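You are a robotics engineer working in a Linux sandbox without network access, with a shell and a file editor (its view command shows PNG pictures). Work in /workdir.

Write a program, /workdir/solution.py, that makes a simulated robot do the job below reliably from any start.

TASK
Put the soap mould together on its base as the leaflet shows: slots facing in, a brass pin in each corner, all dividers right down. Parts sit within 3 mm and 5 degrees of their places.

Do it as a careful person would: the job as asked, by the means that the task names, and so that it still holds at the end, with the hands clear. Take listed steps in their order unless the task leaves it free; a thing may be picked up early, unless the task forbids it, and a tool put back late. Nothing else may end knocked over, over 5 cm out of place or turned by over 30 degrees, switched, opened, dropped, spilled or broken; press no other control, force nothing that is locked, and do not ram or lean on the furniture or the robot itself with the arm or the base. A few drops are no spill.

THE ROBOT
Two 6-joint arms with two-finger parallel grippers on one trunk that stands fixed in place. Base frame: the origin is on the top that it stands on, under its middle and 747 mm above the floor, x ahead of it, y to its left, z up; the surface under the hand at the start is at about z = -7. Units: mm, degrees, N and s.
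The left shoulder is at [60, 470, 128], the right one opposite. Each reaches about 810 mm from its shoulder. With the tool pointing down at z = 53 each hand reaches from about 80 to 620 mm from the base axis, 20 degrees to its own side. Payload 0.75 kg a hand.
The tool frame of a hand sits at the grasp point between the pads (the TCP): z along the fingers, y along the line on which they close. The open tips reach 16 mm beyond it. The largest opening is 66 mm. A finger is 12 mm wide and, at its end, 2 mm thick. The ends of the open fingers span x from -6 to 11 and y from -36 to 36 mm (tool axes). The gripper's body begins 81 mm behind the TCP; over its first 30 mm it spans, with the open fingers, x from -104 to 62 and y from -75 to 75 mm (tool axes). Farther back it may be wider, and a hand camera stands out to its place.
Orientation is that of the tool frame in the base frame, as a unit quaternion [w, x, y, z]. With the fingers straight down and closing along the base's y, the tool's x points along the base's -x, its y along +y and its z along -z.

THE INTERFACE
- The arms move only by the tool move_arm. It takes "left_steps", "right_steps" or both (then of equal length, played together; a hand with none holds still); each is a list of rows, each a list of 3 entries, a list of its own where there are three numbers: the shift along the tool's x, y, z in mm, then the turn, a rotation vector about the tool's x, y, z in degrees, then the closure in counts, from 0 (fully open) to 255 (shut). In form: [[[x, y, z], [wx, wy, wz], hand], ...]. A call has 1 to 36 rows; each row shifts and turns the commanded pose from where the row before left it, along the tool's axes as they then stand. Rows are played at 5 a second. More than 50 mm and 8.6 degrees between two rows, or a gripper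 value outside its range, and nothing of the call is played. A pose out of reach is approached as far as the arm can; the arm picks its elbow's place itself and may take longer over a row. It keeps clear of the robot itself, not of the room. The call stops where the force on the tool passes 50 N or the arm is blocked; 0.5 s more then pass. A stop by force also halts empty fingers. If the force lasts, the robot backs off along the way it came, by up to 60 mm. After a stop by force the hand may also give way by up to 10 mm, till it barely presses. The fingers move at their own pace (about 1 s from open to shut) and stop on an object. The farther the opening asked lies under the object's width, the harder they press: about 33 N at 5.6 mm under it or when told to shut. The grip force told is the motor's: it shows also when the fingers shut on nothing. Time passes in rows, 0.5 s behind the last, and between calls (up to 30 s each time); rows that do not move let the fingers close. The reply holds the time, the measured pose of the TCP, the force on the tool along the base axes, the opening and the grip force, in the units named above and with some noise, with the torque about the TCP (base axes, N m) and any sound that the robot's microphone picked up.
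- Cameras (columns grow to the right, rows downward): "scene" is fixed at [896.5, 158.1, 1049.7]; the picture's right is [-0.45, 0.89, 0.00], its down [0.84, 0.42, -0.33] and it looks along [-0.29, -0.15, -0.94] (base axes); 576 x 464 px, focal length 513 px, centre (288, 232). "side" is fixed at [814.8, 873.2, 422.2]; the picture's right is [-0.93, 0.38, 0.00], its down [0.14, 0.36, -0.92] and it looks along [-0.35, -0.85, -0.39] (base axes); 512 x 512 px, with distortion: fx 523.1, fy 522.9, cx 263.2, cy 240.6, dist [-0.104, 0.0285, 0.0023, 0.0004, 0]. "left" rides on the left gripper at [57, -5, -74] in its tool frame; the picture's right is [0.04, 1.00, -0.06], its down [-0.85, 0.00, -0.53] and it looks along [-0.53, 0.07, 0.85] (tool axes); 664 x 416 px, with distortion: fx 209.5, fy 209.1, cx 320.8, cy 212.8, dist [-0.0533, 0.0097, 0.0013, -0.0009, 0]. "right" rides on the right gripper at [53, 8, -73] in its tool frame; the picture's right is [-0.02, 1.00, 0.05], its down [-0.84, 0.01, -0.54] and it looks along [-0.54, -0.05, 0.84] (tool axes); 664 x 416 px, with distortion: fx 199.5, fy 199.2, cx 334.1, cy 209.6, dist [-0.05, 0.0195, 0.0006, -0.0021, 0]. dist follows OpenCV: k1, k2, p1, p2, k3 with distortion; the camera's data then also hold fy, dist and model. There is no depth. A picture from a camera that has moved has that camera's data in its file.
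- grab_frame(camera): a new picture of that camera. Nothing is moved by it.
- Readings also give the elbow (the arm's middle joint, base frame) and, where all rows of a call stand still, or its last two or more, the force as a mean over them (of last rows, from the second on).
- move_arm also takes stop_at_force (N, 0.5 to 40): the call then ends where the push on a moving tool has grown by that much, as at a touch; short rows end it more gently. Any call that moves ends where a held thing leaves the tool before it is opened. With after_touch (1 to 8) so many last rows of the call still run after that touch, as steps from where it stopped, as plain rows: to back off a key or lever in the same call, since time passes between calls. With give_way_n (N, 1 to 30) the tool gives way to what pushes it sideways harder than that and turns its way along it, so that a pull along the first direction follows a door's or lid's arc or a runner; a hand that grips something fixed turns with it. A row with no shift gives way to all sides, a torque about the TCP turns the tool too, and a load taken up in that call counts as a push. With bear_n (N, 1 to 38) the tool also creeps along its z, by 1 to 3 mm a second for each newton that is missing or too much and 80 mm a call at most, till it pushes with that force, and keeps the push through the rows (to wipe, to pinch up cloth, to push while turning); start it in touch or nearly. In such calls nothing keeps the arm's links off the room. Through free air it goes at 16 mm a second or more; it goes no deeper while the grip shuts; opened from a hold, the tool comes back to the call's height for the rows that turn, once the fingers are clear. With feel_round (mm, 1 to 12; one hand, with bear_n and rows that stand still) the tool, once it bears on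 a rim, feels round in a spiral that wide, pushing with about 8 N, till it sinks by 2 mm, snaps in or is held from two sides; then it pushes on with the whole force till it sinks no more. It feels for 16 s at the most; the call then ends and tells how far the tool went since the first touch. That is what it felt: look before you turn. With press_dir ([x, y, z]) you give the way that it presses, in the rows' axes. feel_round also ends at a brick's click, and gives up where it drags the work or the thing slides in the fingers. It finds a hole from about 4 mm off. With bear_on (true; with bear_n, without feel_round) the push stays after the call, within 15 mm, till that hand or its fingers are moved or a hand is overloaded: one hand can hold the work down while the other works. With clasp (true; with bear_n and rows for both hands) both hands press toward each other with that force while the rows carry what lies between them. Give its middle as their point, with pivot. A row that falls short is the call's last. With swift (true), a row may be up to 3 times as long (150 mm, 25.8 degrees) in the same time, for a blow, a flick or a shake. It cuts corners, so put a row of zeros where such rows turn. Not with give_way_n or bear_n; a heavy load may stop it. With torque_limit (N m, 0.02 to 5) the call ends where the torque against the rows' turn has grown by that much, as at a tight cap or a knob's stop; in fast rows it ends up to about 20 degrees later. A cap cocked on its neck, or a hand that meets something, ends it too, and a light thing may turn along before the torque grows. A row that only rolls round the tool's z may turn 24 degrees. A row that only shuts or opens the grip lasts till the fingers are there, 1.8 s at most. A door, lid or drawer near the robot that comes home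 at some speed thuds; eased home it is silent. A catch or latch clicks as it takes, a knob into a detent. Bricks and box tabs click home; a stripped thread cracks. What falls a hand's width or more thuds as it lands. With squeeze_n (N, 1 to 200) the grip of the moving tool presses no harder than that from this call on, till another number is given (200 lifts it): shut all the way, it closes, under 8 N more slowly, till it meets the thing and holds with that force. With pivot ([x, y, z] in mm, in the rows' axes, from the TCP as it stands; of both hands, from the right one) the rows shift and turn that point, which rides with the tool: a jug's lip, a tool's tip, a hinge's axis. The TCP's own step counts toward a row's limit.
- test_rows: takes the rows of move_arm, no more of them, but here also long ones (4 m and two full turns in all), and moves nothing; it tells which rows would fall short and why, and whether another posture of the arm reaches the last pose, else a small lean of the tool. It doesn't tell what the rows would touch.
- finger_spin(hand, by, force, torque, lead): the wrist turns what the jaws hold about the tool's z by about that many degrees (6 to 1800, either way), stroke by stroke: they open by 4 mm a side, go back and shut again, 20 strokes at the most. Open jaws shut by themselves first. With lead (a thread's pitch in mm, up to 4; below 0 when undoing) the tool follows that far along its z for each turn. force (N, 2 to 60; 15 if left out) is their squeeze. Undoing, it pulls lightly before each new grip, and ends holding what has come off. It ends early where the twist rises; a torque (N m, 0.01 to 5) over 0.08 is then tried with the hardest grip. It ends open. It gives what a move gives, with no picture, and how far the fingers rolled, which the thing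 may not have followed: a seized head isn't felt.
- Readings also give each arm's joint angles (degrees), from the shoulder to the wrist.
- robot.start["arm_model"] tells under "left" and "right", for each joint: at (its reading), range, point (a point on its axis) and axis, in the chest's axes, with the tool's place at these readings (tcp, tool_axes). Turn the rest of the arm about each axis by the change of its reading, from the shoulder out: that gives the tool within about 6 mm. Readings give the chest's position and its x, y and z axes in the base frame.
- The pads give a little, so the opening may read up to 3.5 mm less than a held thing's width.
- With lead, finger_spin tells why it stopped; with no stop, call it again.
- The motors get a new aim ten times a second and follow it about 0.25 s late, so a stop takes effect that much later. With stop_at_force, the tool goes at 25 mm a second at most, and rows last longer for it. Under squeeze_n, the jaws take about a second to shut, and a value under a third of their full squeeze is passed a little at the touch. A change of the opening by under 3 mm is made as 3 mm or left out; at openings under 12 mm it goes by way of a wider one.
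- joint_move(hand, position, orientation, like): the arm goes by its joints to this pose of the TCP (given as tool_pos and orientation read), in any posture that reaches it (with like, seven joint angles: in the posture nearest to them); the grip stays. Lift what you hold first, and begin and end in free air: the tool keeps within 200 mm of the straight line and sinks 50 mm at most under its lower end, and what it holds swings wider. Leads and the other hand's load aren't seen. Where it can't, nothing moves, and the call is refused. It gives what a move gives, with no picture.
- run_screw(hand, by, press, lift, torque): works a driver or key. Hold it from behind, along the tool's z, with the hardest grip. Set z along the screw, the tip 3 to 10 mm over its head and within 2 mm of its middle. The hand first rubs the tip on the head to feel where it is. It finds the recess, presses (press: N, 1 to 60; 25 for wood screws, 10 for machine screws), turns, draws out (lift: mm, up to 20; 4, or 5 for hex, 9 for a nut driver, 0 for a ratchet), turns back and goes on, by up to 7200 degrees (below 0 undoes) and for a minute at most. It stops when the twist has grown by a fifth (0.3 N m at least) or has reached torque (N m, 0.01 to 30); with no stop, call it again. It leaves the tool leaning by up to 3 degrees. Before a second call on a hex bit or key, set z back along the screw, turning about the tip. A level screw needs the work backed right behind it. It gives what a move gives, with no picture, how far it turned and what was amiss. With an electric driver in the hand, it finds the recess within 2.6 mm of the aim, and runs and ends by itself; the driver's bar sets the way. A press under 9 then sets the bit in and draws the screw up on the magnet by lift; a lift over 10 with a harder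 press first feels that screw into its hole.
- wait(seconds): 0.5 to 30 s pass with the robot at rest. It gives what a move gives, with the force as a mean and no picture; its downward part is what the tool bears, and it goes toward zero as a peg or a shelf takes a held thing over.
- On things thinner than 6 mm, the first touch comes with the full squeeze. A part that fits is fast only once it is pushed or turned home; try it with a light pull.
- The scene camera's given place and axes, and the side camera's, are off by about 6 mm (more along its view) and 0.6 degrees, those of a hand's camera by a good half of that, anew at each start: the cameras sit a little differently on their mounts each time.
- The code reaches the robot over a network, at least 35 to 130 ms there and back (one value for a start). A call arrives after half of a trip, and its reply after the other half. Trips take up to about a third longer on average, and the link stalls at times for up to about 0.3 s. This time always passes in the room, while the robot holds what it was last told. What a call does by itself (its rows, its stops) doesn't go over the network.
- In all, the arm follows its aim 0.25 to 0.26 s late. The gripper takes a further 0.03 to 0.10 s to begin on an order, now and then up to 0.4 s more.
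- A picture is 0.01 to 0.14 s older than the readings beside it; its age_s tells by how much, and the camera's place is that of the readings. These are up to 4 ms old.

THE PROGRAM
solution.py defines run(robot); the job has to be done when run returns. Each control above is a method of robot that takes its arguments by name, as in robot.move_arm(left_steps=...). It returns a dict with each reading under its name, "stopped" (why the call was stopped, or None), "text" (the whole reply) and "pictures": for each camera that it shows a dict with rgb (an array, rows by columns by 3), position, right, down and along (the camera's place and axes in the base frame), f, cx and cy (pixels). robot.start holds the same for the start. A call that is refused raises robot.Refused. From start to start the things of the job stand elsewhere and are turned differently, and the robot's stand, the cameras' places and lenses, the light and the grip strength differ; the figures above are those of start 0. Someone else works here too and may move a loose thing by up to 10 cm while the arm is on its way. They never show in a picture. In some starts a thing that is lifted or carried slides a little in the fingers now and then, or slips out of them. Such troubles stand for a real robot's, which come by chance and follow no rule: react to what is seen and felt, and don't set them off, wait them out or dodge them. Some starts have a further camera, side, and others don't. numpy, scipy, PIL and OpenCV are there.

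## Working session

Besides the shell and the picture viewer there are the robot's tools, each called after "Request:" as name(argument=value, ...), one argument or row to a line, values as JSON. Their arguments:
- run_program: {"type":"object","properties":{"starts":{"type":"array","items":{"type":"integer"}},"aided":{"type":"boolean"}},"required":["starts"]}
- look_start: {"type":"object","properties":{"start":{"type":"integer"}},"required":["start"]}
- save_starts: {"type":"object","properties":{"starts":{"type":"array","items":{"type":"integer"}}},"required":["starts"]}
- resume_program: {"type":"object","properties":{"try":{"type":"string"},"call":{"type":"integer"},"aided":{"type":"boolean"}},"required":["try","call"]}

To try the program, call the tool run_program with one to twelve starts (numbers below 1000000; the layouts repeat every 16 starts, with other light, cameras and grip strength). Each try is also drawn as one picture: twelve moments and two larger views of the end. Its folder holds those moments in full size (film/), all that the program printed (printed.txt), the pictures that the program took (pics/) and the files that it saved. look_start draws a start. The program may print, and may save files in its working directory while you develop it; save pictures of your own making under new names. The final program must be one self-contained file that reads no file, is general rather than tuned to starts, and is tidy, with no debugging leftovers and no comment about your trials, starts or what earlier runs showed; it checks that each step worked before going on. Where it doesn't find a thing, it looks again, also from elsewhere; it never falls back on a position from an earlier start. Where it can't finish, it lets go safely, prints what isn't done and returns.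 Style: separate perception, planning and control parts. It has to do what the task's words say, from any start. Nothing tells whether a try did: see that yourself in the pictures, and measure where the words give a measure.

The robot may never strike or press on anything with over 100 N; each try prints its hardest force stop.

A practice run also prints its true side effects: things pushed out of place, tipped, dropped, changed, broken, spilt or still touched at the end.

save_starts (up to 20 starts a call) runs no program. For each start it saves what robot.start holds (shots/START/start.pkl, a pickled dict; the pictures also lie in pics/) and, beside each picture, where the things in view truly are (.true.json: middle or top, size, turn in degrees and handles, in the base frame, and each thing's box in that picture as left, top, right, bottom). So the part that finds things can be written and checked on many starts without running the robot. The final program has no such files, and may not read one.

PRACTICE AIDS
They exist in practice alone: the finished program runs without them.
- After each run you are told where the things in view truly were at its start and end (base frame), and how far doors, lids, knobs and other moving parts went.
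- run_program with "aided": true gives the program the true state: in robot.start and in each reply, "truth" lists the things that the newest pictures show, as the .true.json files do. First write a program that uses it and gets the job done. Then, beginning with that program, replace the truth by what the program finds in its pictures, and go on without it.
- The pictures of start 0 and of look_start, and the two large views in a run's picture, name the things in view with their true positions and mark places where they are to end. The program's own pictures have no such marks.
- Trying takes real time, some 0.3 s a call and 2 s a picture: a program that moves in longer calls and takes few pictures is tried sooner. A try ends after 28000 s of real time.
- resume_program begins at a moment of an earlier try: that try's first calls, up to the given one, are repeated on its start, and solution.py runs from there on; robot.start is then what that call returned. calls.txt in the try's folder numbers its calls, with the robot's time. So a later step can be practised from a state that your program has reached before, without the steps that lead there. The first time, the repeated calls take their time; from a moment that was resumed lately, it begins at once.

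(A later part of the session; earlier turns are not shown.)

```bash
cd /workdir; cat src/i_skills.py src/j_job.py
```

```text
class Hands:
    """What the two arms can do together."""

    def __init__(self, world, arms, eyes):
        self.world, self.arms, self.eyes = world, arms, eyes

    def other(self, arm):
        return self.arms[1 - self.arms.index(arm)]

    def terrain(self):
        return surroundings(self.world, *[arm.load for arm in self.arms])

    def route(self, arm, goal, terrain=None):
        other = self.other(arm)
        return route(arm, goal, terrain or self.terrain(), loaded_balls(other, other.joints))

    def go(self, arm, goal, terrain=None):
        arm.travel(self.route(arm, goal, terrain)[0])
        if arm.load is not None:
            arm.check_load()

    def park(self, arm, terrain=None):
        goal = arm.linkage.tool(raised(arm, arm.linkage.joints(parked(arm)), self.world.table + 110))
        if arm.miss(goal) > 40:
            self.go(arm, goal, terrain)

    def neighbours(self, part):
        near = [body for body in self.world.of_kind(*SLABS) if length(body.centre - part.centre) < 150]
        return [body for body in self.world.stands + near if body is not part]

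    def pick(self, arm, part, grasp):
        def look(spread, arrived=False):
            seen = self.eyes.watch([arm], self.neighbours(part), at_rest(part, spread), arrived=arrived)
            part.confirm(seen.subject, 0.3 if arrived else 0.2)

        def over(height):
            tool = part.pose @ grasp.poses
            return move(height * unit(UP - tool[2, 1] * tool[:3, 1])) @ tool

        self.park(self.other(arm))
        arm.opening = opening_for(grasp.widths, 30)
        self.go(arm, shift(z=35) @ over(0))
        look(2.5, True)
        part.failed_picks.append(over(0))
        arm.opening = opening_for(grasp.widths, SLACK[part.kind])
        arm.settle(over(18 if part.kind == PIN else 26))
        look(1)
        arm.settle(over(15 if part.kind == PIN else 24))
        tips = hand_points(round(arm.opening))[0]
        grounded = surroundings(self.world).headroom(apply(over(0), tips[tips[:, 2] > PAD[2]]), 0) < 2
        arm.slide(over(-1.2 * grounded), 6, False)
        if arm.miss(over(0)) > 1.5 and not grounded:
            arm.slide(over(0), 6, False)
        if arm.miss(over(0)) > 6:
            raise Trouble(f'something is in the way of the {part.kind}')
        arm.take(part, grasp)
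        arm.rise(60)
        arm.check_load()
        part.failed_picks.pop()
        self.eyes.watch([arm], [part], in_grip(arm))

    def hand_over(self, giver, taker, meeting, grasp):
        part = giver.load

        def look(arrived=False):
            giver.check_load()
            part.confirm(self.eyes.watch([giver, taker], [part], in_grip(giver, 1.5), arrived=arrived).subject, 0.15)

        self.park(taker)
        self.go(giver, meeting @ inverse(part.local))
        taker.opening = opening_for(grasp.widths, 22)
        self.go(taker, part.pose @ backed_off(grasp.poses))
        look(True)
        taker.settle(part.pose @ backed_off(grasp.poses, 28), 1.5)
        look()
        taker.settle(part.pose @ grasp.poses, 1.2)
        giver.check_load()
        held = inverse(part.local)
        taker.take(part, grasp)
        part.given_up.append((giver, held))
        giver.let_go(18)
        giver.slide(giver.tool.pose @ inverse(held) @ backed_off(held), 12)
        self.park(giver)
        self.eyes.watch([taker], [part], in_grip(taker))

    def post_watcher(self, worker, seat, bearing=0):
        """Brings the free hand to where it sees the work; gives the hands that can look."""
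        watcher, terrain = self.other(worker), self.terrain()
        watcher.opening = FULL_OPENING
        for tool in lookouts(watcher, worker, seat, terrain, bearing)[:12]:
            corners, room = self.route(watcher, tool, terrain)
            if room > 20:
                watcher.travel(corners)
                return [worker, watcher]
        return [worker]

    def watch_mould(self, arms, seat, subject, arrived=False):
        mould = [body for body in self.world.mould if body is not subject.node]
        others = [in_place(guide) for guide in seat.guides] + [on_table(self.world.base, 0.6, 0.2)]
        seen = self.eyes.watch(arms, mould, subject, others, arrived)
        self.world.base.confirm(seen.anchors, 0.4 if arrived else 0.3)
        subject.node.confirm(seen.subject, 0.15)
        if seat.kind == SHORT_WALL or (seat.kind == PIN and arrived):
            for guide in seat.guides:
                guide.occupant.confirm(standing(seen.outlines, guide.occupant), 0.31)

    def insert(self, arm, seat):
        """Takes a held part right down into its seat while the other hand watches, and lets go."""
        part, onlookers = arm.load, []
        insertion = Insertion(arm, seat, partial(self.watch_mould, onlookers, seat))
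        self.park(self.other(arm))
        self.go(arm, insertion.arrival)
        if seat.kind == PIN and arm.tries:
            self.watch_mould(self.post_watcher(arm, seat, 90), seat, in_grip(arm, WRENCHED), True)
        onlookers += self.post_watcher(arm, seat)
        insertion.run()
        arm.let_go()
        arm.rise(40)
        self.watch_mould(onlookers, seat, in_seat(part))
        if seat.occupant is part:
            part.ride_on(self.world.base)
        self.park(self.other(arm))

    def push_down(self, arm, seat, touch):
        """Presses a seated part home with the shut fingers."""
        part = seat.occupant
        self.park(self.other(arm))
        arm.opening = 0
        self.go(arm, shift(z=25) @ part.pose @ touch)
        self.watch_mould([arm], seat, in_seat(part), True)
        arm.settle(shift(z=7) @ part.pose @ touch)
        arm.slide(shift(z=-3 - seat.misfit(part).above) @ part.pose @ touch, 2.5, False)
        arm.press(np.outer([4, 8, 12, 15, 15, 15, 8, 2], -UP))
        part.pose = shift(z=min(0, (arm.tool.pose - part.pose @ touch)[2, 3])) @ part.pose
        arm.rise(40)

    def put_down(self, arm, pose):
        part = arm.load
        self.go(arm, shift(z=30) @ pose @ inverse(part.local))
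        self.eyes.watch([arm], self.world.stands, in_grip(arm), arrived=True)
        arm.settle(shift(z=6) @ pose @ inverse(part.local))
        arm.slide(shift(z=-2) @ pose @ inverse(part.local), 2, False)
        arm.relax()
        arm.let_go(14)
        part.pose = shift(z=pose[2, 3] - part.pose[2, 3]) @ part.pose
        arm.rise(45)
        part.confirm(self.eyes.watch([arm], self.world.stands, on_table(part, 1.5, 1, 0.5)).subject, 0.35)

    def drag(self, arm, stand, grasp, width, poses):
        """Pinches the base or a board and draws it over the table, with all that rests on it."""
        steps = inverse(stand.pose) @ poses
        riders = self.world.on_board if stand.kind == PIN_BOARD else []

        def look(shift_spread, turn_spread):
            seen = self.eyes.watch([arm], self.world.stands, on_table(stand, shift_spread, turn_spread))
            for part, place in zip(riders, places):
                part.pose = stand.pose @ place
            stand.confirm(seen.subject, 0.27)

        places = [inverse(stand.pose) @ part.pose for part in riders]
        self.park(self.other(arm))
        arm.opening = width + 12
        self.go(arm, shift(z=30) @ stand.pose @ grasp)
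        look(3, 1)
        arm.settle(shift(z=11) @ stand.pose @ grasp)
        arm.slide(shift(z=-2) @ stand.pose @ grasp, 4, False)
        arm.grip(0)
        if arm.holds(width):
            held = inverse(stand.pose) @ arm.tool.pose
            stand.moves += 1
            arm.haul(stand.pose @ steps @ held)
            stand.pose = stand.pose @ steps[-1]
            stand.pose = move((arm.tool.pose - stand.pose @ held)[:3, 3] * (1, 1, 0)) @ stand.pose
        arm.let_go(10)
        arm.rise(70)
        look(7, 4)

# ======================================================================================================
# The job
# ======================================================================================================

MOST_SETBACKS = 9


class Job:
    def __init__(self, robot):
        self.world = World()
        self.arms = [Arm(robot, side) for side in ('left', 'right')]
        self.eyes = Eyes(robot, self.world, self.arms)
        self.hands = Hands(self.world, self.arms, self.eyes)
        self.transfers = {}
        self.focus = np.zeros(3)
        self.base_home, self.ready, self.inspected = None, False, False

    def unknown_terrain(self):
        """The obstacles while a part may stand anywhere."""
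        loads = [arm.load for arm in self.arms]
        return Terrain(self.world.table + 75, [body for body in self.world.bodies if body not in loads])

    def overviews(self):
        """Pictures of the whole table, one after the other: from the fixed camera, then from the raised hands."""
        yield self.eyes.scene()
        yield self.eyes.scene()
        for arm in self.arms:
            home = arm.joints
            high = raised(arm, home, self.world.table + 320)
            arm.travel([high])
            views = []
            for tool in overlooks(arm):
                arm.travel([arm.linkage.joints(tool)])
                views.append(self.eyes.of(arm))
            arm.travel([high, home])
            yield from views

    def calibration_views(self):
        views, terrain, boards = [], self.unknown_terrain(), self.world.of_kind(WALL_BOARD, PIN_BOARD)
        for arm in self.arms:
            board = min(boards, key=lambda board: length(board.centre - arm.linkage.shoulder))
            for target, count in ((board, 4), (self.world.base, 5)):
                for tool in calibration_poses(arm, target.centre, terrain, count):
                    arm.opening = (FULL_OPENING, FULL_OPENING, 20)[len(views) % 3]
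                    self.hands.go(arm, tool, terrain)
                    views.append(self.eyes.of(arm))
            self.hands.park(arm, terrain)
        return views

    def survey(self):
        """Finds the things on the table, and calibrates the arms and the cameras by them."""
        for arm in self.arms:
            arm.travel([arm.linkage.joints(parked(arm))])
        for _ in range(3):
            self.eyes.forget()
            if not any(map(self.eyes.find_stands, self.overviews())):
                continue
            before = self.eyes.clarity(self.eyes.scene())
            views, scene = self.calibration_views(), self.eyes.scene()
            unmoved = np.allclose(self.eyes.clarity(scene), before, rtol=0.2, atol=0.02)
            if unmoved and Calibration(self.world, self.arms, [scene], views).run():
                self.eyes.find_leaflet(scene)
                self.eyes.find_missing([scene] + views)
                self.transfers = {kind: Transfers(kind, self.world, self.arms) for kind in SEATS}
                self.base_home, self.focus = self.world.base.pose, self.world.pin_stock
                return
        raise Trouble('the base, the boards and the leaflet cannot be made out')

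    def look_around(self, target, count=3):
        arm = min(self.arms, key=lambda arm: (arm.load is not None, length(arm.linkage.shoulder - target)))
        terrain, views = self.unknown_terrain(), []
        self.hands.park(self.hands.other(arm), terrain)
        arm.opening = FULL_OPENING
        for tool in search_poses(arm, target, terrain, count):
            self.hands.go(arm, tool, terrain)
            views.append(self.eyes.of(arm))
            self.eyes.register(views[-1])
        return views

    def withdraw(self):
        for arm in sorted(self.arms, key=lambda arm: -length(arm.tool.pose[:3, 3] - self.focus)):
            self.hands.park(arm, self.unknown_terrain())

    def take_stock(self):
        """Looks at where the work was, and then at other places for as long as a part is missing."""
        world = self.world
        self.withdraw()
        views = [self.eyes.scene()]
        if world.base in self.eyes.follow_stands(views[0]):
            self.base_home, self.ready = world.base.pose, False
        self.eyes.find_leaflet(views[0])
        for target in (self.focus, world.pin_stock, *(body.centre for body in world.stands)):
            views += self.look_around(np.r_[target[:2], world.table + 20])
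            self.eyes.review(views)
            if not any(map(world.missing, SEATS)):
                break

    def inspect(self, seats):
        """Measures how the parts in these seats sit."""
        parts = [seat.occupant for seat in seats]
        views = self.look_around(np.mean([part.centre for part in parts], 0), 4)
        for part in parts:
            self.eyes.inspect(views, part, in_seat(part))

    def make_ready(self):
        """Draws the base to where its seats are in reach, unless a pin has to be taken out of the way first."""
        world = self.world
        mover = BaseMover(world, self.arms, self.transfers.values(), self.base_home)
        plan = early_pick(world, self.transfers[PIN], world.base.pose if mover.good_enough() else mover.target)
        if plan:
            self.pick(plan)
            return
        self.focus = world.base.centre
        for _ in range(5):
            drag = None if mover.good_enough() else mover.next_drag()
            if drag is None:
                break
            self.hands.drag(*drag)
        self.ready = True

    def fetch(self, kind):
        if not self.world.loose(kind):
            raise Trouble(f'no {kind} is seen')
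        plan = next_pick(self.world, self.transfers, kind)
        by_the_board = length(plan.part.centre - self.world.pin_board.centre) < 260
        if np.isinf(plan.cost) and by_the_board and (drag := board_drag(self.world, self.arms)):
            self.hands.drag(*drag)
        else:
            self.pick(plan)

    def pick(self, plan):
        self.focus = plan.part.centre
        if not np.isfinite(plan.cost):
            self.world.bodies.remove(plan.part)
            raise Trouble(f'no {plan.part.kind} can be reached')
        plan.part.pose = plan.part.pose @ plan.turn
        self.hands.pick(plan.arm, plan.part, plan.grasp)

    def put_away(self, arm):
        spot = free_spot(arm, self.world, self.transfers[arm.load.kind])
        if spot is None:
            raise Trouble(f'there is no room for the {arm.load.kind}')
        self.focus = spot[:3, 3]
        arm.load.moves += 1
        self.hands.put_down(arm, spot)

    def deliver(self, arm):
        """Takes the part in a hand one step further: into a seat, or to the other hand."""
        part = arm.load
        step = self.transfers[part.kind].next_move(arm, self.world.free_seats(part.kind))
        if isinstance(step, Seating):
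            part.pose, self.focus = part.pose @ inverse(step.turn), step.seat.pose[:3, 3]
            self.hands.insert(arm, step.seat)
        elif isinstance(step, Handover):
            self.hands.hand_over(*step)
        else:
            self.put_away(arm)
            if part.moves > 2:
                raise Trouble(f'the {part.kind} cannot be brought to its place')

    def repair(self, seat):
        """Has a closer look at a part that seems not to sit right, and presses it home if need be."""
        seat.repairs += 1
        self.inspect([seat])
        push = seat.faulty and pushing_place(seat, self.arms)
        if push:
            self.hands.push_down(*push)
            self.inspect([seat])

    def recover(self):
        for arm in self.arms:
            if arm.load is not None:
                self.focus = arm.load.centre
                if not arm.holds(arm.grasp.widths):
                    self.world.bodies.remove(arm.load)
                    arm.let_go()
            arm.rise(40)
        self.take_stock()

    def advance(self):
        """Does the next thing that the mould needs; tells whether there was one."""
        kind = next(filter(self.world.free_seats, SEATS), None)
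        holder = next((arm for arm in self.arms if arm.load), None)
        faulty = next((seat for seat in self.world.seats if seat.faulty and seat.repairs < 2), None)
        in_the_way = [part for part in self.world.mould if part.kind == SHORT_WALL and kind == LONG_WALL]
        if holder and holder.load.kind == kind:
            self.deliver(holder)
        elif holder:
            self.put_away(holder)
        elif in_the_way:
            self.pick(self.transfers[SHORT_WALL].best_pick(in_the_way, []))
        elif faulty:
            self.repair(faulty)
        elif kind and not self.ready:
            self.make_ready()
        elif kind:
            self.fetch(kind)
        elif not self.inspected:
            self.inspected = True
            self.inspect(self.world.seats)
        else:
            return False
        return True

    def assemble(self):
        """Goes on until the mould is complete, or until one part has given too much trouble."""
        unsure, setbacks = any(map(self.world.missing, SEATS)), Counter()
        for _ in range(150):
            try:
                if unsure:
                    self.recover()
                elif not self.advance():
                    return
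                unsure = False
            except Trouble:
                unsure = True
                setbacks[len(self.world.mould)] += 1
                if max(setbacks.values()) > MOST_SETBACKS:
                    raise

    def wind_up(self):
        """Lays down what is still held and takes the hands clear."""
        for arm, _ in itertools.product(self.arms, range(2)):
            with suppress(Trouble):
                if arm.load is not None:
                    self.put_away(arm)
        with suppress(Trouble):
            self.withdraw()

    def undone(self):
        if not self.transfers:
            return ['the whole mould']
        return [f'a {seat.kind} ' + ('may not sit right' if seat.occupant else 'is not in its place')
                for seat in self.world.seats if seat.faulty or not seat.occupant]


def run(robot):
    job = Job(robot)
    try:
        job.survey()
        job.assemble()
    except Trouble as trouble:
        print(f'Giving up: {trouble}.')
    job.wind_up()
    print('Not done: ' + '; '.join(job.undone()) if job.undone() else 'The mould is assembled.')
```

```bash
cd /workdir; sed -n 213,440p src/g_planning2.py
```

```text
        s, k = np.unravel_index(direct.argmin(), direct.shape)
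        return Seating(arm, seats[s], self.turns[k]) if np.isfinite(direct[s, k]) else None


Pick = namedtuple('Pick', 'cost arm part turn grasp')
Handover = namedtuple('Handover', 'giver taker meeting grasp')
Seating = namedtuple('Seating', 'arm seat turn')


def next_pick(world, transfers, kind):
    """The pick that does most for a kind of part: of one for its seat or a better place, or of what is in its way."""
    parts, seats = world.loose(kind), world.free_seats(kind)
    for choice, limit in ((list(filter(world.precarious, parts)), 3 * DETOUR_COST), (parts, DETOUR_COST)):
        if choice and (plan := transfers[kind].best_pick(choice, seats)).cost < limit:
            return plan
    options = [(plan.cost, plan)]
    for part in [part for part in parts if part.moves < 2]:
        plan = transfers[kind].best_pick([part], [])
        options.append((plan.cost + DETOUR_COST + HANDOVER_COST + 3 * (kind != PIN), plan))
    clearing = [transfers[slab.kind].best_pick([slab], []) for slab in world.loose(*SLABS) if slab.kind != kind]
    clearing = {plan.part: plan for plan in clearing if np.isfinite(plan.cost) and plan.part.moves < 2}
    unhindered = transfers[kind].best_pick(parts, seats, [body for body in world.bodies if body not in clearing])
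    hand = apply(unhindered.part.pose @ unhindered.turn @ unhindered.grasp.poses, HAND_BALLS[:, :3])
    for slab, plan in clearing.items():
        room = np.min(slab.shape.distance(apply(inverse(slab.pose), hand)) - HAND_BALLS[:, 3])
        if room < 25:
            options.append((unhindered.cost + DETOUR_COST + 1 + plan.cost / 10 + room / 20, plan))
    return min(options, key=lambda option: option[0])[1]


def walled_in(world, base_pose):
    """The obstacles that will be there once the walls stand on the base in this pose."""
    return world.of_kind(WALL_BOARD, PIN_BOARD, LEAFLET) + [Node(BASE, base_pose, world.base.shape)] + [
        Node(seat.kind, base_pose @ seat.local, world.shapes[seat.kind]) for seat in world.seats if seat.kind in WALLS]


def early_pick(world, transfer, base_pose):
    """The pick of a pin that the walls would put out of reach, if there is one."""
    for pin in [pin for pin in world.loose(PIN) if not pin.moves and not leaning(pin, 1)]:
        now, later = (transfer.best_pick([pin], [], bodies) for bodies in (world.bodies, walled_in(world, base_pose)))
        if now.cost + DETOUR_COST < later.cost:
            return now
    return None


def pushing_place(seat, arms):
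    """An arm, the seat and the tool's pose on the part, for pressing it down near its higher end; or None."""
    part, world = seat.occupant, seat.world
    half, _, top = SLABS.get(seat.kind, (0, 0, PIN_TOP))
    higher = np.sign(part.pose[2, 0]) * min(half, 45)
    lean, bearing, roll = combinations((0, 12, 24, 36, 48), np.arange(0, 360, 20), (90, 270))
    touches = (shift(higher * world.scale, 0, top * world.scale) @ turn('z', bearing) @ turn('y', lean)
               @ turn('z', roll - bearing) @ POINTING_DOWN @ shift(-PAD[0], 0, -FINGERTIP))
    terrain = surroundings(world, part)
    costs = [approach_costs(arm, part.pose @ touches, 0 * lean, 0, terrain, 35) + lean / 30 for arm in arms]
    a, k = np.unravel_index(np.argmin(costs), np.shape(costs))
    return (arms[a], seat, touches[k]) if np.isfinite(costs[a][k]) else None


def resting_poses(part, scale):
    """How a held part can be left on a level face at the origin: the best way first, and last just as it hangs."""
    corners = apply(POINTING_DOWN @ part.local, part.shape.corners)
    foot = np.r_[corners[:, :2].mean(0), min(corners[:, 2].min(), -FINGERTIP)]
    hanging = turn('z', [0, 180]) @ move(-foot) @ POINTING_DOWN @ part.local
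    if part.kind == PIN:
        lying = shift(-PIN_TOP / 2 * scale, 0, 2.4 * scale) @ turn('y', 83)
        return [lying @ turn('z', np.arange(0, 360, 30)), hanging]
    upright, flat = postures(part.kind, scale)
    return [upright.poses, flat.poses[0] @ turn('z', [0, 180]), hanging]


def free_spot(arm, world, transfer):
    """A clear place on the table, between the things and the robot, for leaving the held part on; or None."""
    part = arm.load
    obstacles = [body for body in world.of_kind(*SEATS) if body is not part] + walled_in(world, world.base.pose)
    terrain = Terrain(world.table, obstacles)
    x, y, yaw = combinations(np.arange(220, 700, 20), np.arange(-650, 650, 20), np.arange(0, 360, 30))
    spots = shift(x, y, world.table) @ turn('z', yaw)
    feet = apply(spots, np.outer(np.linspace(-0.5, 0.5, 9), (np.max(part.shape.high - part.shape.low), 0, 0)) + UP)
    outside = world.outside(feet).max(1)
    from_robot = np.min([length(feet - foot).min(1) for foot in (*SHOULDERS, np.zeros(3))], 0)
    costs = outside.clip(0) / 60 + sum(0.4 * (terrain.headroom(feet, margin) < 0) for margin in (45, 60))
    for pin in world.loose(PIN):
        costs += np.clip(2 - length(feet - pin.centre).min(1) / 60, 0, 2)
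    clear = (outside < 70) & (from_robot > 170) & (terrain.headroom(feet, 32) > 0)
    for rests in resting_poses(part, world.scale):
        poses = (spots[clear, None] @ rests).reshape(-1, 4, 4)
        tools, widths = poses @ inverse(part.local), np.full(len(poses), arm.grasp.widths)
        total = np.repeat(costs[clear], len(rests)) + approach_costs(arm, tools, widths, 14, terrain, 50)
        total += np.abs(tools[:, 2, 1]) + 2 * (terrain.headroom(apply(tools, HAND_BALLS[7:, :3]), 60) < 0)
        if np.isfinite(total).any():
            good = distinct(np.repeat(spots[clear], len(rests), 0), total.min() + 1 - total, 8, 30)
            choices = [Body(part.kind, pose, part.shape) for pose in poses[good]]
            return transfer.best_pick(choices, world.free_seats(part.kind), obstacles).part.pose
    return None


# ======================================================================================================
# Planning: drawing the base and the pin board into reach
# ======================================================================================================

MOST_SHIFT, MOST_TURN, GYRATION = 40.0, 22.0, 120.0
Drag = namedtuple('Drag', 'arm stand grasp width poses')


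def dragged(pose, grasps, pulls):
    """The poses that a thing on the table runs through when a point of it is pulled along a straight line."""
    poses = [np.broadcast_to(pose, grasps.shape)]
    for _ in range(5):
        lever = np.cross(UP, (poses[-1] @ grasps - poses[-1])[:, :3, 3])
        swing = np.sum(lever * pulls / 5, 1) / (GYRATION ** 2 + length(lever) ** 2)
        poses.append(move(pulls / 5 - lever * swing[:, None]) @ poses[-1] @ turn('z', np.degrees(swing)))
    return np.stack(poses[1:], 1)


def has_room(stand, poses, terrain, margin):
    """Whether the base or a board is clear of other things in each of these poses."""
    edges = stand.shape.edge_points[0]
    footprint = edges[edges[:, 2] < stand.shape.low[2] + 3][::3]
    return in_batches(lambda batch: terrain.headroom(apply(batch, footprint), margin) > 0, poses, 200)


def board_drag(world, arms):
    """The drag, by a pair of its clips, that brings the pin board's far end closest to an arm; or None."""
    board, scale = world.pin_board, world.scale
    arm = min(arms, key=lambda arm: length(arm.linkage.shoulder - board.centre))
    x, y, lean, flip, bearing, share = combinations(*CLIPS, (-20, 0, 20), (0, 180), range(120, 241, 15), (0.6, 0.8, 1))
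    grasps, width = shift(x * scale, y * scale) @ turn('z', 90) @ pinch(0, 10, lean, flip), 16 * scale
    paths = dragged(board.pose, grasps, (board.pose @ turn('z', bearing))[:, :3, 0] * share[:, None] * MOST_SHIFT)
    ends, others = paths[:, -1], surroundings(world, board, *world.on_board, *world.of_kind(PIN))
    costs = (approach_costs(arm, board.pose @ grasps, np.full(len(x), width), 11, surroundings(world, board), 30)
             + reach(arm, ends @ grasps, 30, others) + np.where(has_room(board, ends, others, 3), 0, np.inf)
             + length(apply(ends, PIN_STOCK.mean(0)) - arm.linkage.shoulder) / 8 + np.abs(lean) / 50 + x / 100)
    k = costs.argmin()
    return Drag(arm, board, grasps[k], width, paths[k]) if np.isfinite(costs[k]) and not board.moves else None


class BaseMover:
    """Finds the pose, close to the base's own, in which the seats are easiest to reach, and drags toward it."""

    OUT_OF_REACH = 25.0

    def __init__(self, world, arms, transfers, home):
        self.world, self.arms, self.home = world, arms, home
        self.terrain = surroundings(world, *world.mould, *[arm.load for arm in arms])
        self.options, built = [], world.mould
        for transfer in transfers:
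            seats = world.free_seats(transfer.kind)
            self.options += [self.seat_options(transfer, seat, holding, Terrain(world.table, built))
                             for holding in [self.holding_costs(transfer)] for seat in seats]
            built += [Node(seat.kind, seat.pose, world.shapes[seat.kind]) for seat in seats]
        for self.most_shift in (MOST_SHIFT, 75.0, 120.0):
            self.target = self.best_pose()
            if self.seat_costs(self.target[None]).max(initial=0) < self.OUT_OF_REACH:
                break

    def holding_costs(self, transfer):
        parts = self.world.loose(transfer.kind)
        costs = [transfer.to_hold(part, surroundings(self.world, *parts)) for part in parts]
        return np.min(costs + [np.full((2, len(transfer.grasps.poses)), 6)], 0)

    @staticmethod
    def seat_options(transfer, seat, holding, terrain):
        """The tool poses, in the base's frame, that fill a seat, their costs for each arm, and the lift."""
        able = np.isfinite(transfer.grasps.seating)
        grasps, turns = transfer.grasps[able], transfer.turns[::3 if seat.kind == PIN else 1]
        tools = seat.local @ turns[:, None] @ grasps.poses
        width = grasps.widths[0]
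        crowding = terrain.crowding(transfer.overshoot @ seat.world.base.pose @ tools, width, width + 8)
        costs = 1.5 * crowding + grasps.seating + holding[:, None, able]
        return tools[np.isfinite(crowding)], costs[:, np.isfinite(crowding)], transfer.lift

    def seat_costs(self, poses):
        """For each free seat and each pose of the base, the cost of filling the seat."""
        return np.reshape([[(1.5 * reach(arm, poses[:, None] @ tools, lift, self.terrain) + cost).min(
            1, initial=self.OUT_OF_REACH) for arm, cost in zip(self.arms, costs)]
            for tools, costs, lift in self.options], (-1, 2, len(poses))).min(1)

    def costs(self, poses):
        return in_batches(lambda batch: self.seat_costs(batch).sum(0), poses, 40)

    def distance(self, poses, pose):
        turned = np.radians(wrap(heading(poses) - heading(pose)))
        return np.hypot(length((poses - pose)[..., :2, 3]), GYRATION * turned)

    def excess(self, poses):
        """How much of the allowed shift or turn is used up."""
        return np.maximum(length((poses - self.home)[..., :2, 3]) / self.most_shift,
                          np.abs(wrap(heading(poses) - heading(self.home))) / MOST_TURN)

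    def clear(self, poses, margin):
        return has_room(self.world.base, poses, self.terrain, margin)

    def best_pose(self):
        steps = np.linspace(-0.97, 0.97, 9)
        x, y, yaw = combinations(steps * self.most_shift, steps * self.most_shift, steps * MOST_TURN)
        poses = shift(x, y) @ self.home @ turn('z', yaw)
        poses = poses[(self.excess(poses) <= 1) & (x <= 10) & (self.clear(poses, 8) | (self.excess(poses) < 0.01))]
        nearness = np.exp(-(self.distance(poses[:, None], poses) / 11) ** 2)
        return poses[(nearness @ self.costs(poses) / nearness.sum(1) + self.distance(poses, self.home) / 60).argmin()]

    def good_enough(self):
        now, best = self.costs(np.array([self.world.base.pose, self.target]))
        return self.excess(self.world.base.pose) < 1.13 and now < best + 2.5

    def next_drag(self):
        """The drag, by the base's rim, that comes closest to the target; or None."""
        base, scale = self.world.base.pose, self.world.scale
        side, along, lean, flip = combinations(range(4), np.linspace(-1, 1, 9), (-35, -20, 0, 20, 35), (0, 180))
        grasps = (turn('z', 90 * side) @ shift(0, np.where(side % 2, 135.5, 88.5) * scale)
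                  @ pinch(along * np.where(side % 2, 66, 115) * scale, 7 + np.abs(lean) / 25, lean, flip))
        best, least = None, self.distance(base, self.target) - 2
        terrain = surroundings(self.world, self.world.base, *[arm.load for arm in self.arms])
        for arm in [arm for arm in self.arms if not arm.load]:
            costs = 8 * approach_costs(arm, base @ grasps, np.full(len(grasps), 11), 11, terrain, 30)
            g, x, y = combinations(np.flatnonzero(np.isfinite(costs)), *[np.arange(-15, 16, 7.5)] * 2)
            paths = dragged(base, grasps[g], (self.target @ grasps[g] - base @ grasps[g])[:, :3, 3] * (1, 1, 0)
                            + np.c_[x, y, 0 * x])
            ends = paths[:, -1]
            costs = (costs[g] + np.abs(lean[g]) / 12 + 8 * reach(arm, ends @ grasps[g], 30, self.terrain)
                     + self.distance(ends, self.target) + 60 * np.maximum(self.excess(ends) - 1, 0)
                     + 3 * np.sum(~self.clear(paths, 2), 1))
            if costs.min(initial=np.inf) < least:
                k = costs.argmin()
                least, best = costs[k], Drag(arm, self.world.base, grasps[g[k]], 10 * scale, paths[k])
        return best
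```

```bash
cd /workdir; grep -v ' \. aim' runs/027_start53/log.txt | awk '$1+0>=560 && $1+0<=720' | cut -c1-220 | head -90
```

```text
 562  1024     failed
 565  1026   o105 ev 0.61 0.62 d [0.4 0.2 -0.5 -0.1 -2.0 0.1] r 4 1 rel [-1.6 0.4 60.4 1.1 0.1 -0.0]
 565  1026   ENTER [-1.6 1.6] 1
 571  1031    o106 ev 0.56 0.61 d [-0.2 -0.0 0.3 0.1 0.0 0.0] r 4 1 rel [-0.0 2.5 57.5 -0.0 0.1 -0.0]
 576  1037    o107 ev 0.58 0.62 d [-0.7 -0.3 0.7 -0.3 0.1 -0.0] r 3 1 rel [-1.0 2.8 40.7 0.3 0.5 -0.0]
 576  1037   WORK_DOWN
 584  1048   PRESS_HOME
 585  1052    press -4.00 moved [0.1 -0.3 0.0]
 587  1052    o108 ev 0.60 0.58 d [-0.4 1.2 -0.6 -0.0 -0.0 0.0] r 3 1 rel [-1.1 2.0 0.1 -0.2 -0.0 -0.0]
 591  1057   o109 ev 0.92 0.61 d [0.7 -0.9 0.1 -0.0 0.0 0.0] r 4 1 rel [-0.4 1.2 0.1 -0.0 0.0 -0.0]
 592  1063 FETCH pin
 592  1063  PICK cost 0.2
 592  1063   PICK left pin@[542.2 340.3 16.0] g(pad[0.5 0.0 40.9] z[-1.0 0.0 -0.0] x[-0.0 0.0 1.0] w5.5)
 595  1078    o110 ev 0.58 0.56 d [-0.3 0.8 -0.1 -0.2 0.0 -0.3] r 0
 600  1084    o111 ev 0.51 0.49 d [-0.4 1.0 -0.0 -0.1 -0.0 -0.4] r 1
 603  1088    TROUBLE something is in the way of the pin
 605  1092 TAKE_STOCK
 607  1098  FOLLOW_STANDS 
 607  1098    moved ev 0.40 0.60 0.81
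 614  1120  FIND_MISSING 
 614  1120  o112 missing []
 614  1120   known: bb(476,11,18;0) pb(481,315,18;0) wb(455,-251,4;0) sw(583,61,52;0) sw(369,-39,52;0) lw(508,-55,52;1) lw(446,77,52;0) cd(436,331,36;1) cd(374,343,34;0) ld(455,-252,30;0) cd(486,314,38;1) cd(126,-249,26;
 614  1120 FETCH pin
 614  1120  PICK cost 0.3
 614  1120   PICK left pin@[540.1 340.0 16.5] g(pad[0.5 0.0 40.9] z[-1.0 0.0 0.0] x[-0.0 -0.0 -1.0] w5.5)
 616  1130    o113 ev 0.68 0.50 d [-2.3 -0.6 0.2 -0.2 0.0 0.4] r 1
 621  1136    o114 ev 0.84 0.44 d [-0.3 -0.1 0.1 -0.3 -0.1 0.7] r 2
 626  1142    TROUBLE something is in the way of the pin
 628  1147 TAKE_STOCK
 631  1155  FOLLOW_STANDS 
 631  1155    moved pin board@[471.6 316.6 17.7] ev 0.40 0.48 0.81
 638  1177  FIND_MISSING 
 638  1177  o115 missing []
 638  1177   known: bb(476,11,18;0) pb(472,317,18;0) wb(455,-251,4;0) sw(583,61,52;0) sw(369,-39,52;0) lw(508,-55,52;1) lw(446,77,52;0) cd(425,332,38;0) cd(364,342,38;1) ld(455,-252,30;0) cd(126,-249,26;4) pp(339,27,54;0
 638  1177 FETCH pin
 638  1177  PICK cost 0.8
 638  1177   PICK left pin@[530.4 340.9 16.9] g(pad[-0.5 0.0 41.0] z[1.0 0.0 -0.3] x[0.3 -0.0 1.0] w5.5)
 640  1192    o116 ev 0.57 0.55 d [-0.1 -0.6 0.3 -0.4 -0.1 -0.4] r 1
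 644  1196    o117 ev 0.55 0.45 d [0.2 -0.2 0.1 -0.2 -0.1 0.5] r 2
 649  1203    TROUBLE something is in the way of the pin
 651  1207 TAKE_STOCK
 654  1215  FOLLOW_STANDS 
 654  1215    moved pin board@[465.3 317.6 17.7] ev 0.41 0.60 0.81
 661  1241  FIND_MISSING 
 661  1241  o118 missing []
 661  1241   known: bb(476,11,18;0) pb(465,318,18;0) wb(455,-251,4;0) sw(583,61,52;0) sw(369,-39,52;0) lw(508,-55,52;1) lw(446,77,52;0) cd(423,332,37;1) cd(360,342,33;1) ld(455,-252,30;0) cd(126,-249,26;4) pp(339,27,54;0
 661  1241 FETCH pin
 661  1241  PICK cost 5.8
 661  1241   PICK left pin@[529.3 340.9 12.2] g(pad[-3.5 0.0 27.3] z[1.0 0.0 0.0] x[0.0 0.0 -1.0] w5.5)
 663  1254    o119 ev 0.74 0.41 d [-1.3 -1.8 0.3 -0.1 -0.2 0.4] r 2
 666  1257    o120 ev 0.77 0.34 d [0.4 -0.5 0.1 -0.1 -0.0 0.4] r 1
 668  1260    TROUBLE something is in the way of the pin
 670  1264 TAKE_STOCK
 672  1270  FOLLOW_STANDS 
 672  1270    moved ev 0.40 0.50 0.82
 678  1290  FIND_MISSING 
 678  1290  o121 missing []
 678  1290   known: bb(476,11,18;0) pb(465,318,18;0) wb(455,-251,4;0) sw(583,61,52;0) sw(369,-39,52;0) lw(508,-55,52;1) lw(446,77,52;0) cd(421,332,35;0) cd(356,342,29;2) ld(455,-252,30;0) cd(126,-249,26;4) pp(339,27,54;0
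 678  1290 FETCH pin
 678  1290  PICK cost 5.0
 678  1290   PICK left pin@[528.8 341.5 15.7] g(pad[3.5 0.0 13.6] z[-1.0 0.0 -0.0] x[-0.0 0.0 1.0] w5.5)
 681  1305    o122 ev 0.76 0.29 d [1.1 2.2 -0.2 -1.1 -0.2 1.4] r 4
 683  1307    o123 ev 0.71 0.18 d [-0.4 -0.5 -0.0 -0.0 -0.0 0.0] r 3
 685  1310    TAKE pin@[529.5 343.2 15.4] g(pad[3.5 0.0 13.6] z[-1.0 0.0 -0.0] x[-0.0 0.0 1.0] w5.5)
 686  1311      width 4.40 inhand [-1.3 0.0 1.0 0.0 -0.2 0.0]
 688  1314    o124 ev 0.75 0.83 d [0.3 0.2 0.9 0.1 0.7 0.3] r 3
 688  1314 DELIVER left
 688  1314  HAND_OVER left right [375.8 24.4 147.2]/60/55 g(pad[0.0 0.0 62.5] z[0.8 0.0 -0.6] x[-0.6 0.0 -0.8] w17.7)
 692  1325   o125 ev 0.72 0.77 d [0.1 0.2 2.0 0.1 1.1 -0.6] r 1 1
 695  1327   o126 ev 0.68 0.77 d [0.8 -0.1 -1.6 0.2 -5.1 0.3] r 1 1
 696  1329   TAKE pin@[391.0 -1.3 165.3] g(pad[0.0 0.0 62.5] z[0.8 0.0 -0.6] x[-0.6 0.0 -0.8] w17.7)
 697  1331     width 16.30 inhand [-0.6 0.0 -0.8 0.0 -0.2 0.0]
 701  1340   o127 ev 0.57 0.70 d [0.6 -0.3 3.5 -0.1 -0.5 -0.0] r 1
 701  1340 DELIVER right
 701  1340  INSERT right seat(pin -121,74)
 702  1345   POST_WATCHER right seat(pin -121,74)
 703  1351     dist [170, 237] q [35.9 52.0 33.7 19.1 48.9 -25.5]
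 705  1351   o128 ev 0.77 0.83 d [0.2 0.3 0.8 0.3 0.6 0.1] r 2 1 rel [3.8 3.3 63.6 0.8 -0.9 0.0]
 705  1351   ENTER [0.0 0.0] 1
 708  1353    o129 ev 0.75 0.82 d [0.3 0.0 0.2 0.2 -0.5 0.2] r 2 1 rel [-1.2 -0.4 57.6 -0.1 0.4 -0.0]
 713  1358    o130 ev 0.72 0.79 d [-0.7 0.1 0.6 0.4 1.5 0.1] r 2 1 rel [1.2 1.9 41.5 1.0 -1.0 0.0]
 713  1358   WORK_DOWN
 719  1364    o131 ev 0.65 0.79 d [1.1 0.0 -0.8 0.2 -1.6 0.2] r 2 1 rel [-0.4 -0.1 43.6 -0.9 1.4 0.0]
```

```bash
cd /workdir; cat src/h_control.py; awk '$1+0>=592 && $1+0<=604' runs/027_start53/log.txt | cut -c1-200; ls runs/027_start53 | grep -v '^o\|^s[0-9]' | head -40; cat dev/snap.py
```

```text
# ======================================================================================================
# Control
# ======================================================================================================


class Arm:
    """One arm, steered joint by joint so that the joints' sag and friction can be made up for."""

    FRICTION = np.array([0.15, 0.51, 0.18, 0.14, 0.17, 0.2])
    ENDS = np.array([(-173, -101, 21, -174, 0, -174), (173, 69, 175, 174, 125, 174)])
    STIFFNESS = np.array([2.0, 2.6, 4.5, 1.0, 2.4, 1.0]) * 1000

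    def __init__(self, robot, side):
        self.robot, self.side = robot, side
        self.outward = 1 if side == 'left' else -1
        self.linkage = Linkage(robot.start['chest position'] + SHOULDERS[int(side == 'right')])
        self.root = Node('correction by sight', np.eye(4))
        self.tool = Node('hand', np.eye(4), parent=self.root)
        self.offsets, self.opening = np.zeros(6), FULL_OPENING
        self.load = self.grasp = None
        self.read(robot.start)
        self.given_mount = self.mount = inverse(self.tool.pose) @ camera_pose(robot.start['pictures'][side])
        self.drift, self.way = np.zeros(6), np.zeros(6)
        self.command = self.aim(self.reading, 0)
        self.long_moves = self.tries = 0

    @property
    def joints(self):
        return self.reading + self.offsets

    def aim(self, reading, way):
        """The command under which the joints, turning this way, come to rest at a reading."""
        frames = self.linkage.frames(reading)
        upper, fore, hand = np.diff([frames[k][:3, 3] @ frames[0][:3, 0] for k in (0, 2, 3, 5)]) / 1000
        lever = np.cross(frames[5][:3, 3] - frames[3][:3, 3], -UP) / 1000
        sag = np.array([0, 3.8 * upper + 2.8 * fore + 0.3 * hand, 1.5 * fore + 0.9 * hand,
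                        1.8 * lever @ frames[3][:3, 2], 0.65 * lever @ frames[4][:3, 1], 0])
        return reading + self.drift - sag + way * (self.FRICTION + 0.4 * np.abs(sag))

    def read(self, reply):
        rotation = Rotation.from_quat(np.roll(reply[f'{self.side}_orientation'], -1)).as_matrix()
        pose = frame(rotation, reply[f'{self.side}_tool_pos'])
        told = np.delete(reply[f'{self.side}_joint angles'], 2) * np.where([1, 0, 0, 1, 0, 1], -self.outward, 1)
        rough = self.linkage.tool(told)
        miss = np.r_[pose[:3, 3] - rough[:3, 3], to_twist(pose @ inverse(rough))[3:]]
        system = np.vstack([self.linkage.jacobian(told), 1.5 * np.eye(6)])
        self.reading = told + np.linalg.lstsq(system, np.r_[miss, np.zeros(6)], rcond=None)[0]
        self.width = reply[f'{self.side}_width']
        self.tool.local, self.tool.shape = self.linkage.tool(self.joints), hand_shape(round(self.width))

    def calibrate(self, offsets, mount):
        self.offsets, self.mount = offsets, mount
        self.tool.local = self.linkage.tool(self.joints)

    def posture(self, poses):
        return self.linkage.joints(inverse(self.root.pose) @ poses)

    def leeway(self, joints):
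        """How far the joint that is nearest to its end can still turn."""
        return np.minimum(joints - self.offsets - self.ENDS[0], self.ENDS[1] - joints + self.offsets).min(-1)

    def play(self, commands, **options):
        """Sends joint commands as rows of tool steps."""
        closure = round(255 * (1 - self.opening / FULL_OPENING))
        rows = []
        for start, end in itertools.pairwise([self.command, *commands]):
            for count in itertools.count(2):
                poses = self.linkage.tool(np.linspace(start, end, count))
                steps = to_twist(inverse(poses[:-1]) @ poses[1:])
                if length(steps[:, :3]).max() < 49 and length(steps[:, 3:]).max() < 8.4:
                    break
            rows += [[step[:3], step[3:], closure] for step in steps.tolist()]
        self.command = commands[-1]
        for first in range(0, len(rows), 36):
            try:
                reply = self.robot.move_arm(**{f'{self.side}_steps': rows[first:first + 36]}, **options)
                self.read(reply)
                stopped = reply['stopped']
            except self.robot.Refused as refusal:
                stopped = refusal
            if stopped:
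                self.command, self.long_moves = self.aim(self.reading, 0), 0
                raise Trouble(f'the {self.side} arm stopped: {stopped}')

    def follow(self, path, learning=0.35):
        """Runs along joint angles, one set a row, and learns from where the joints end up."""
        commands, driven, reached = [self.command], np.zeros(6, bool), self.reading
        for target in np.asarray(path) - self.offsets:
            going = np.abs(target - reached) > 0.02
            way = np.where(going, np.sign(target - reached), self.way)
            if len(commands) == 1 and (way != self.way).any():
                commands.append(np.where(way != self.way, self.aim(reached, 0.7 * way), self.command))
            self.way, driven, reached = way, driven | going, np.where(going, target, reached)
            commands.append(np.where(going, self.aim(target, way), commands[-1]))
        self.play(commands[1:])
        self.drift = self.drift + learning * driven * (self.command - self.aim(self.reading, self.way))

    def surprise(self):
        """How far the command is from the one that the readings call for, and the worst of that in the main joints."""
        excess = self.command + self.drift - self.aim(self.reading, self.way)
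        return excess, np.abs(excess[[0, 1, 2, 4]]).max()

    def travel(self, corners):
        """A long move through joint postures. The drift of the command is reckoned out afterwards."""
        path, self.root.pose = [], np.eye(4)
        for start, end in itertools.pairwise([self.joints, *corners]):
            step = to_twist(inverse(self.linkage.tool(start)) @ self.linkage.tool(end))
            rows = max(length(step[:3]) / 32, length(step[3:]) / 6.5, np.abs(end - start).max() / 7.5)
            path += list(np.linspace(start, end, int(rows + 1.95))[1:])
        if path:
            before = path[-2] if len(path) > 1 else self.joints
            self.follow(path[:-1] + [before + share * (path[-1] - before) for share in (0.6, 0.9, 1)], 0)
        if len(path) > 3:
            if self.surprise()[1] > 0.6:
                self.follow(path[-1] - np.outer([0.6, 0.3, 0.1, 0, 0], self.way), 0)
            excess, worst = self.surprise()
            self.long_moves = 1 if worst > 0.9 else self.long_moves + 1
            self.command = self.command - excess / min(self.long_moves, 8)
            self.drift = 0.4 * self.surprise()[0]

    def slide(self, pose, pace=10.0, free=True):
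        """A straight move of so many mm a row, ending gently."""
        step = to_twist(inverse(self.tool.pose) @ pose)
        rows = int(max(length(step[:3]), 3 * length(step[3:])) / pace) + 1
        shares = np.r_[np.arange(1, rows), rows - 0.25, rows] / rows
        path = self.posture(between(self.tool.pose, pose, shares))
        if np.abs(np.diff([self.joints, *path], axis=0)).max() > 25 or self.leeway(path[-1]) < 0:
            raise Trouble(f'the {self.side} arm cannot go straight there')
        self.follow(path, 0.35 * free)

    def rise(self, height):
        """Goes straight up, as far as the arm's reach allows."""
        poses = shift(z=np.arange(height, 0, -5)) @ self.tool.pose
        path = self.posture(poses)
        fine = (np.abs(path - self.joints).max(1) < 50) & (self.leeway(path) > 0.1)
        if fine.any():
            self.slide(poses[fine][0], 8, False)

    def haul(self, poses):
        """Pulls something heavy along a path, making up for the lag that it causes."""
        drift, path = self.drift, self.posture(poses)
        self.follow(np.vstack([np.linspace(a, b, 4)[1:] for a, b in itertools.pairwise([self.joints, *path])]), 0.7)
        if 3 < self.miss(poses[-1]) < 30:
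            self.follow(path[[-1, -1]], 0)
        self.drift = drift
        self.relax()

    def miss(self, pose):
        step = to_twist(inverse(self.tool.pose) @ pose)
        return max(length(step[:3]), 2 * length(step[3:]))

    def settle(self, pose, tolerance=0.9):
        """Goes to a pose in free air and corrects until it is there."""
        for _ in range(4):
            if self.miss(pose) < tolerance:
                break
            self.slide(pose)

    def press(self, forces):
        """Bears on what the tool touches with one force after the other, a row each. The last one stays."""
        torques = np.degrees(np.asarray(forces, float) @ self.linkage.jacobian(self.joints)[:3])
        self.play([self.aim(self.reading, np.clip(8 * twist, -1, 1)) + twist for twist in torques / self.STIFFNESS])

    def relax(self):
        self.way = np.zeros(6)
        self.play([self.aim(self.reading, 0)])

    def grip(self, opening, squeeze=200):
        rows = 2 + int(abs(opening - self.width) / 13)
        self.opening = opening
        self.play([self.command] * rows, squeeze_n=squeeze)

    def holds(self, width):
        return max(width - 3.5, 0.3 * width) < self.width < width + 3

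    def take(self, part, grasp):
        """Shuts the fingers on a part, which centres it between the pads."""
        self.grip(0)
        if not self.holds(grasp.widths):
            self.grip(opening_for(max(grasp.widths, self.width), 8))
            raise Trouble(f'the {part.kind} is not between the fingers')
        part.ride_on(self.tool)
        part.local = from_twist(to_twist(part.local @ grasp.poses) * (1, 0, 1, 0, 1, 0)) @ inverse(grasp.poses)
        self.load, self.grasp, self.tries = part, grasp, 0

    def check_load(self):
        if not self.holds(self.grasp.widths):
            raise Trouble(f'the {self.load.kind} has slipped out')

    def let_go(self, slack=8):
        if self.load is not None and self.load.parent is self.tool:
            self.load.ride_on(None)
        self.load = self.grasp = None
        self.grip(opening_for(self.width + 1, slack))
 592  1063 FETCH pin
 592  1063  PICK cost 0.2
 592  1063   PICK left pin@[542.2 340.3 16.0] g(pad[0.5 0.0 40.9] z[-1.0 0.0 -0.0] x[-0.0 0.0 1.0] w5.5)
 595  1078    o110 ev 0.58 0.56 d [-0.3 0.8 -0.1 -0.2 0.0 -0.3] r 0
 600  1084    o111 ev 0.51 0.49 d [-0.4 1.0 -0.0 -0.1 -0.0 -0.4] r 1
 603  1088    TROUBLE something is in the way of the pin
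before454.pkl
before46.pkl
before534.pkl
before614.pkl
before638.pkl
before661.pkl
before678.pkl
before901.pkl
before955.pkl
calls.txt
film
film.png
job1014.pkl
job117.pkl
job130.pkl
job154.pkl
job165.pkl
job191.pkl
job203.pkl
job216.pkl
job249.pkl
job262.pkl
job321.pkl
job332.pkl
job363.pkl
job375.pkl
job391.pkl
job444.pkl
job454.pkl
job46.pkl
job524.pkl
job534.pkl
job592.pkl
job605.pkl
job614.pkl
job628.pkl
job638.pkl
job651.pkl
job661.pkl
job670.pkl
# load snapshots offline: from snap import *; job,arms,anchors,subject,a,k,calls=restore(path)
import sys,pickle,glob,json,os; sys.path.insert(0,'/workdir/dev')
import lib; from lib import *
np.set_printoptions(precision=1,suppress=True,linewidth=250,floatmode='fixed')
sys._classes=vars(lib)
class U(pickle.Unpickler):
    def persistent_load(s,i): return None
def restore(name):
    o=U(open(name,'rb')).load(); job=o[0] if isinstance(o,tuple) else o; job.world.resize(job.world.scale)
    for a in job.arms: a.tool.shape=hand_shape(round(a.width)); a.__dict__.setdefault('tries',0)
    for b in job.world.bodies: b.__dict__.setdefault('given_up',[])
    return o
_idx={}
def picture(run,call,cam=None):
    """the picture that call number `call` (1-based) took"""
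    if run not in _idx:
        grabs=[int(l.split()[0]) for l in open(run+'/calls.txt') if 'grab_frame' in l]
        fs=sorted([f for f in glob.glob(run+'/pics/*.png') if not os.path.basename(f).startswith('000_')],key=lambda f:int(os.path.basename(f).split('_')[0]))
        _idx[run]=dict(zip(grabs[len(grabs)-len(fs):],fs))
    f=_idx[run][call]; d=json.load(open(f[:-4]+'.json')); d['rgb']=cv2.imread(f)[...,::-1].copy(); assert cam is None or cam in f,(f,cam); return d
def replay(run,n):
    job,arms,anchors,subject,a,k,calls=o=restore(f'{run}/s{n:03d}.pkl'); q=iter(range(calls+1,calls+9))
    job.eyes.picture=lambda cam:picture(run,next(q),cam)
    return o
def draw(o,sc=2):
    v=o.view; im=cv2.resize(v.rgb[...,::-1].astype(np.uint8),None,fx=sc,fy=sc,interpolation=cv2.INTER_CUBIC)
    if len(o):
        sp=o.support(); px,_=o.update()
        for p,s in zip(px,sp): cv2.circle(im,tuple(((p+.5)*sc*16-8).astype(int).tolist()),16,(0,255,0) if s>.5 else (255,0,255),-1,cv2.LINE_AA,4)
    return im
def around(im,c,r,sc): 
    im=cv2.copyMakeBorder(im,r*sc,r*sc,r*sc,r*sc,0); x,y=np.clip((np.asarray(c)*sc).astype(int),0,np.array(im.shape[1::-1])-2*r*sc); return im[y:y+2*r*sc,x:x+2*r*sc].copy()
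def sheet(ims,cols,out='/workdir/v/a.png'):
    ims=list(ims)
    while len(ims)%cols: ims.append(ims[0]*0)
    cv2.imwrite(out,np.vstack([np.hstack(ims[i:i+cols]) for i in range(0,len(ims),cols)]))
def looks(pattern,runs='016'):
    """(run, n) of the looks that follow log lines matching the pattern"""
    import re
    for run in sorted(glob.glob(f'/workdir/runs/{runs}_start*')):
        on=False
        for l in open(run+'/log.txt'):
            m=re.search(r' o(\d\d\d) ev',l)
            if m and on: yield run,int(m[1])
            elif not m and '. aim' not in l: on=bool(re.search(pattern,l))
def pic(f): d=json.load(open(f[:-4]+'.json')); d['rgb']=cv2.imread(f)[...,::-1].copy(); return d
def jobs(run): return sorted(glob.glob(f'{run}/job*.pkl'),key=lambda p:int(p.split('job')[-1][:-4]))
def scenes(run): return sorted([f for f in glob.glob(run+'/pics/*scene.png') if '/000_' not in f],key=lambda f:int(os.path.basename(f).split('_')[0]))
```

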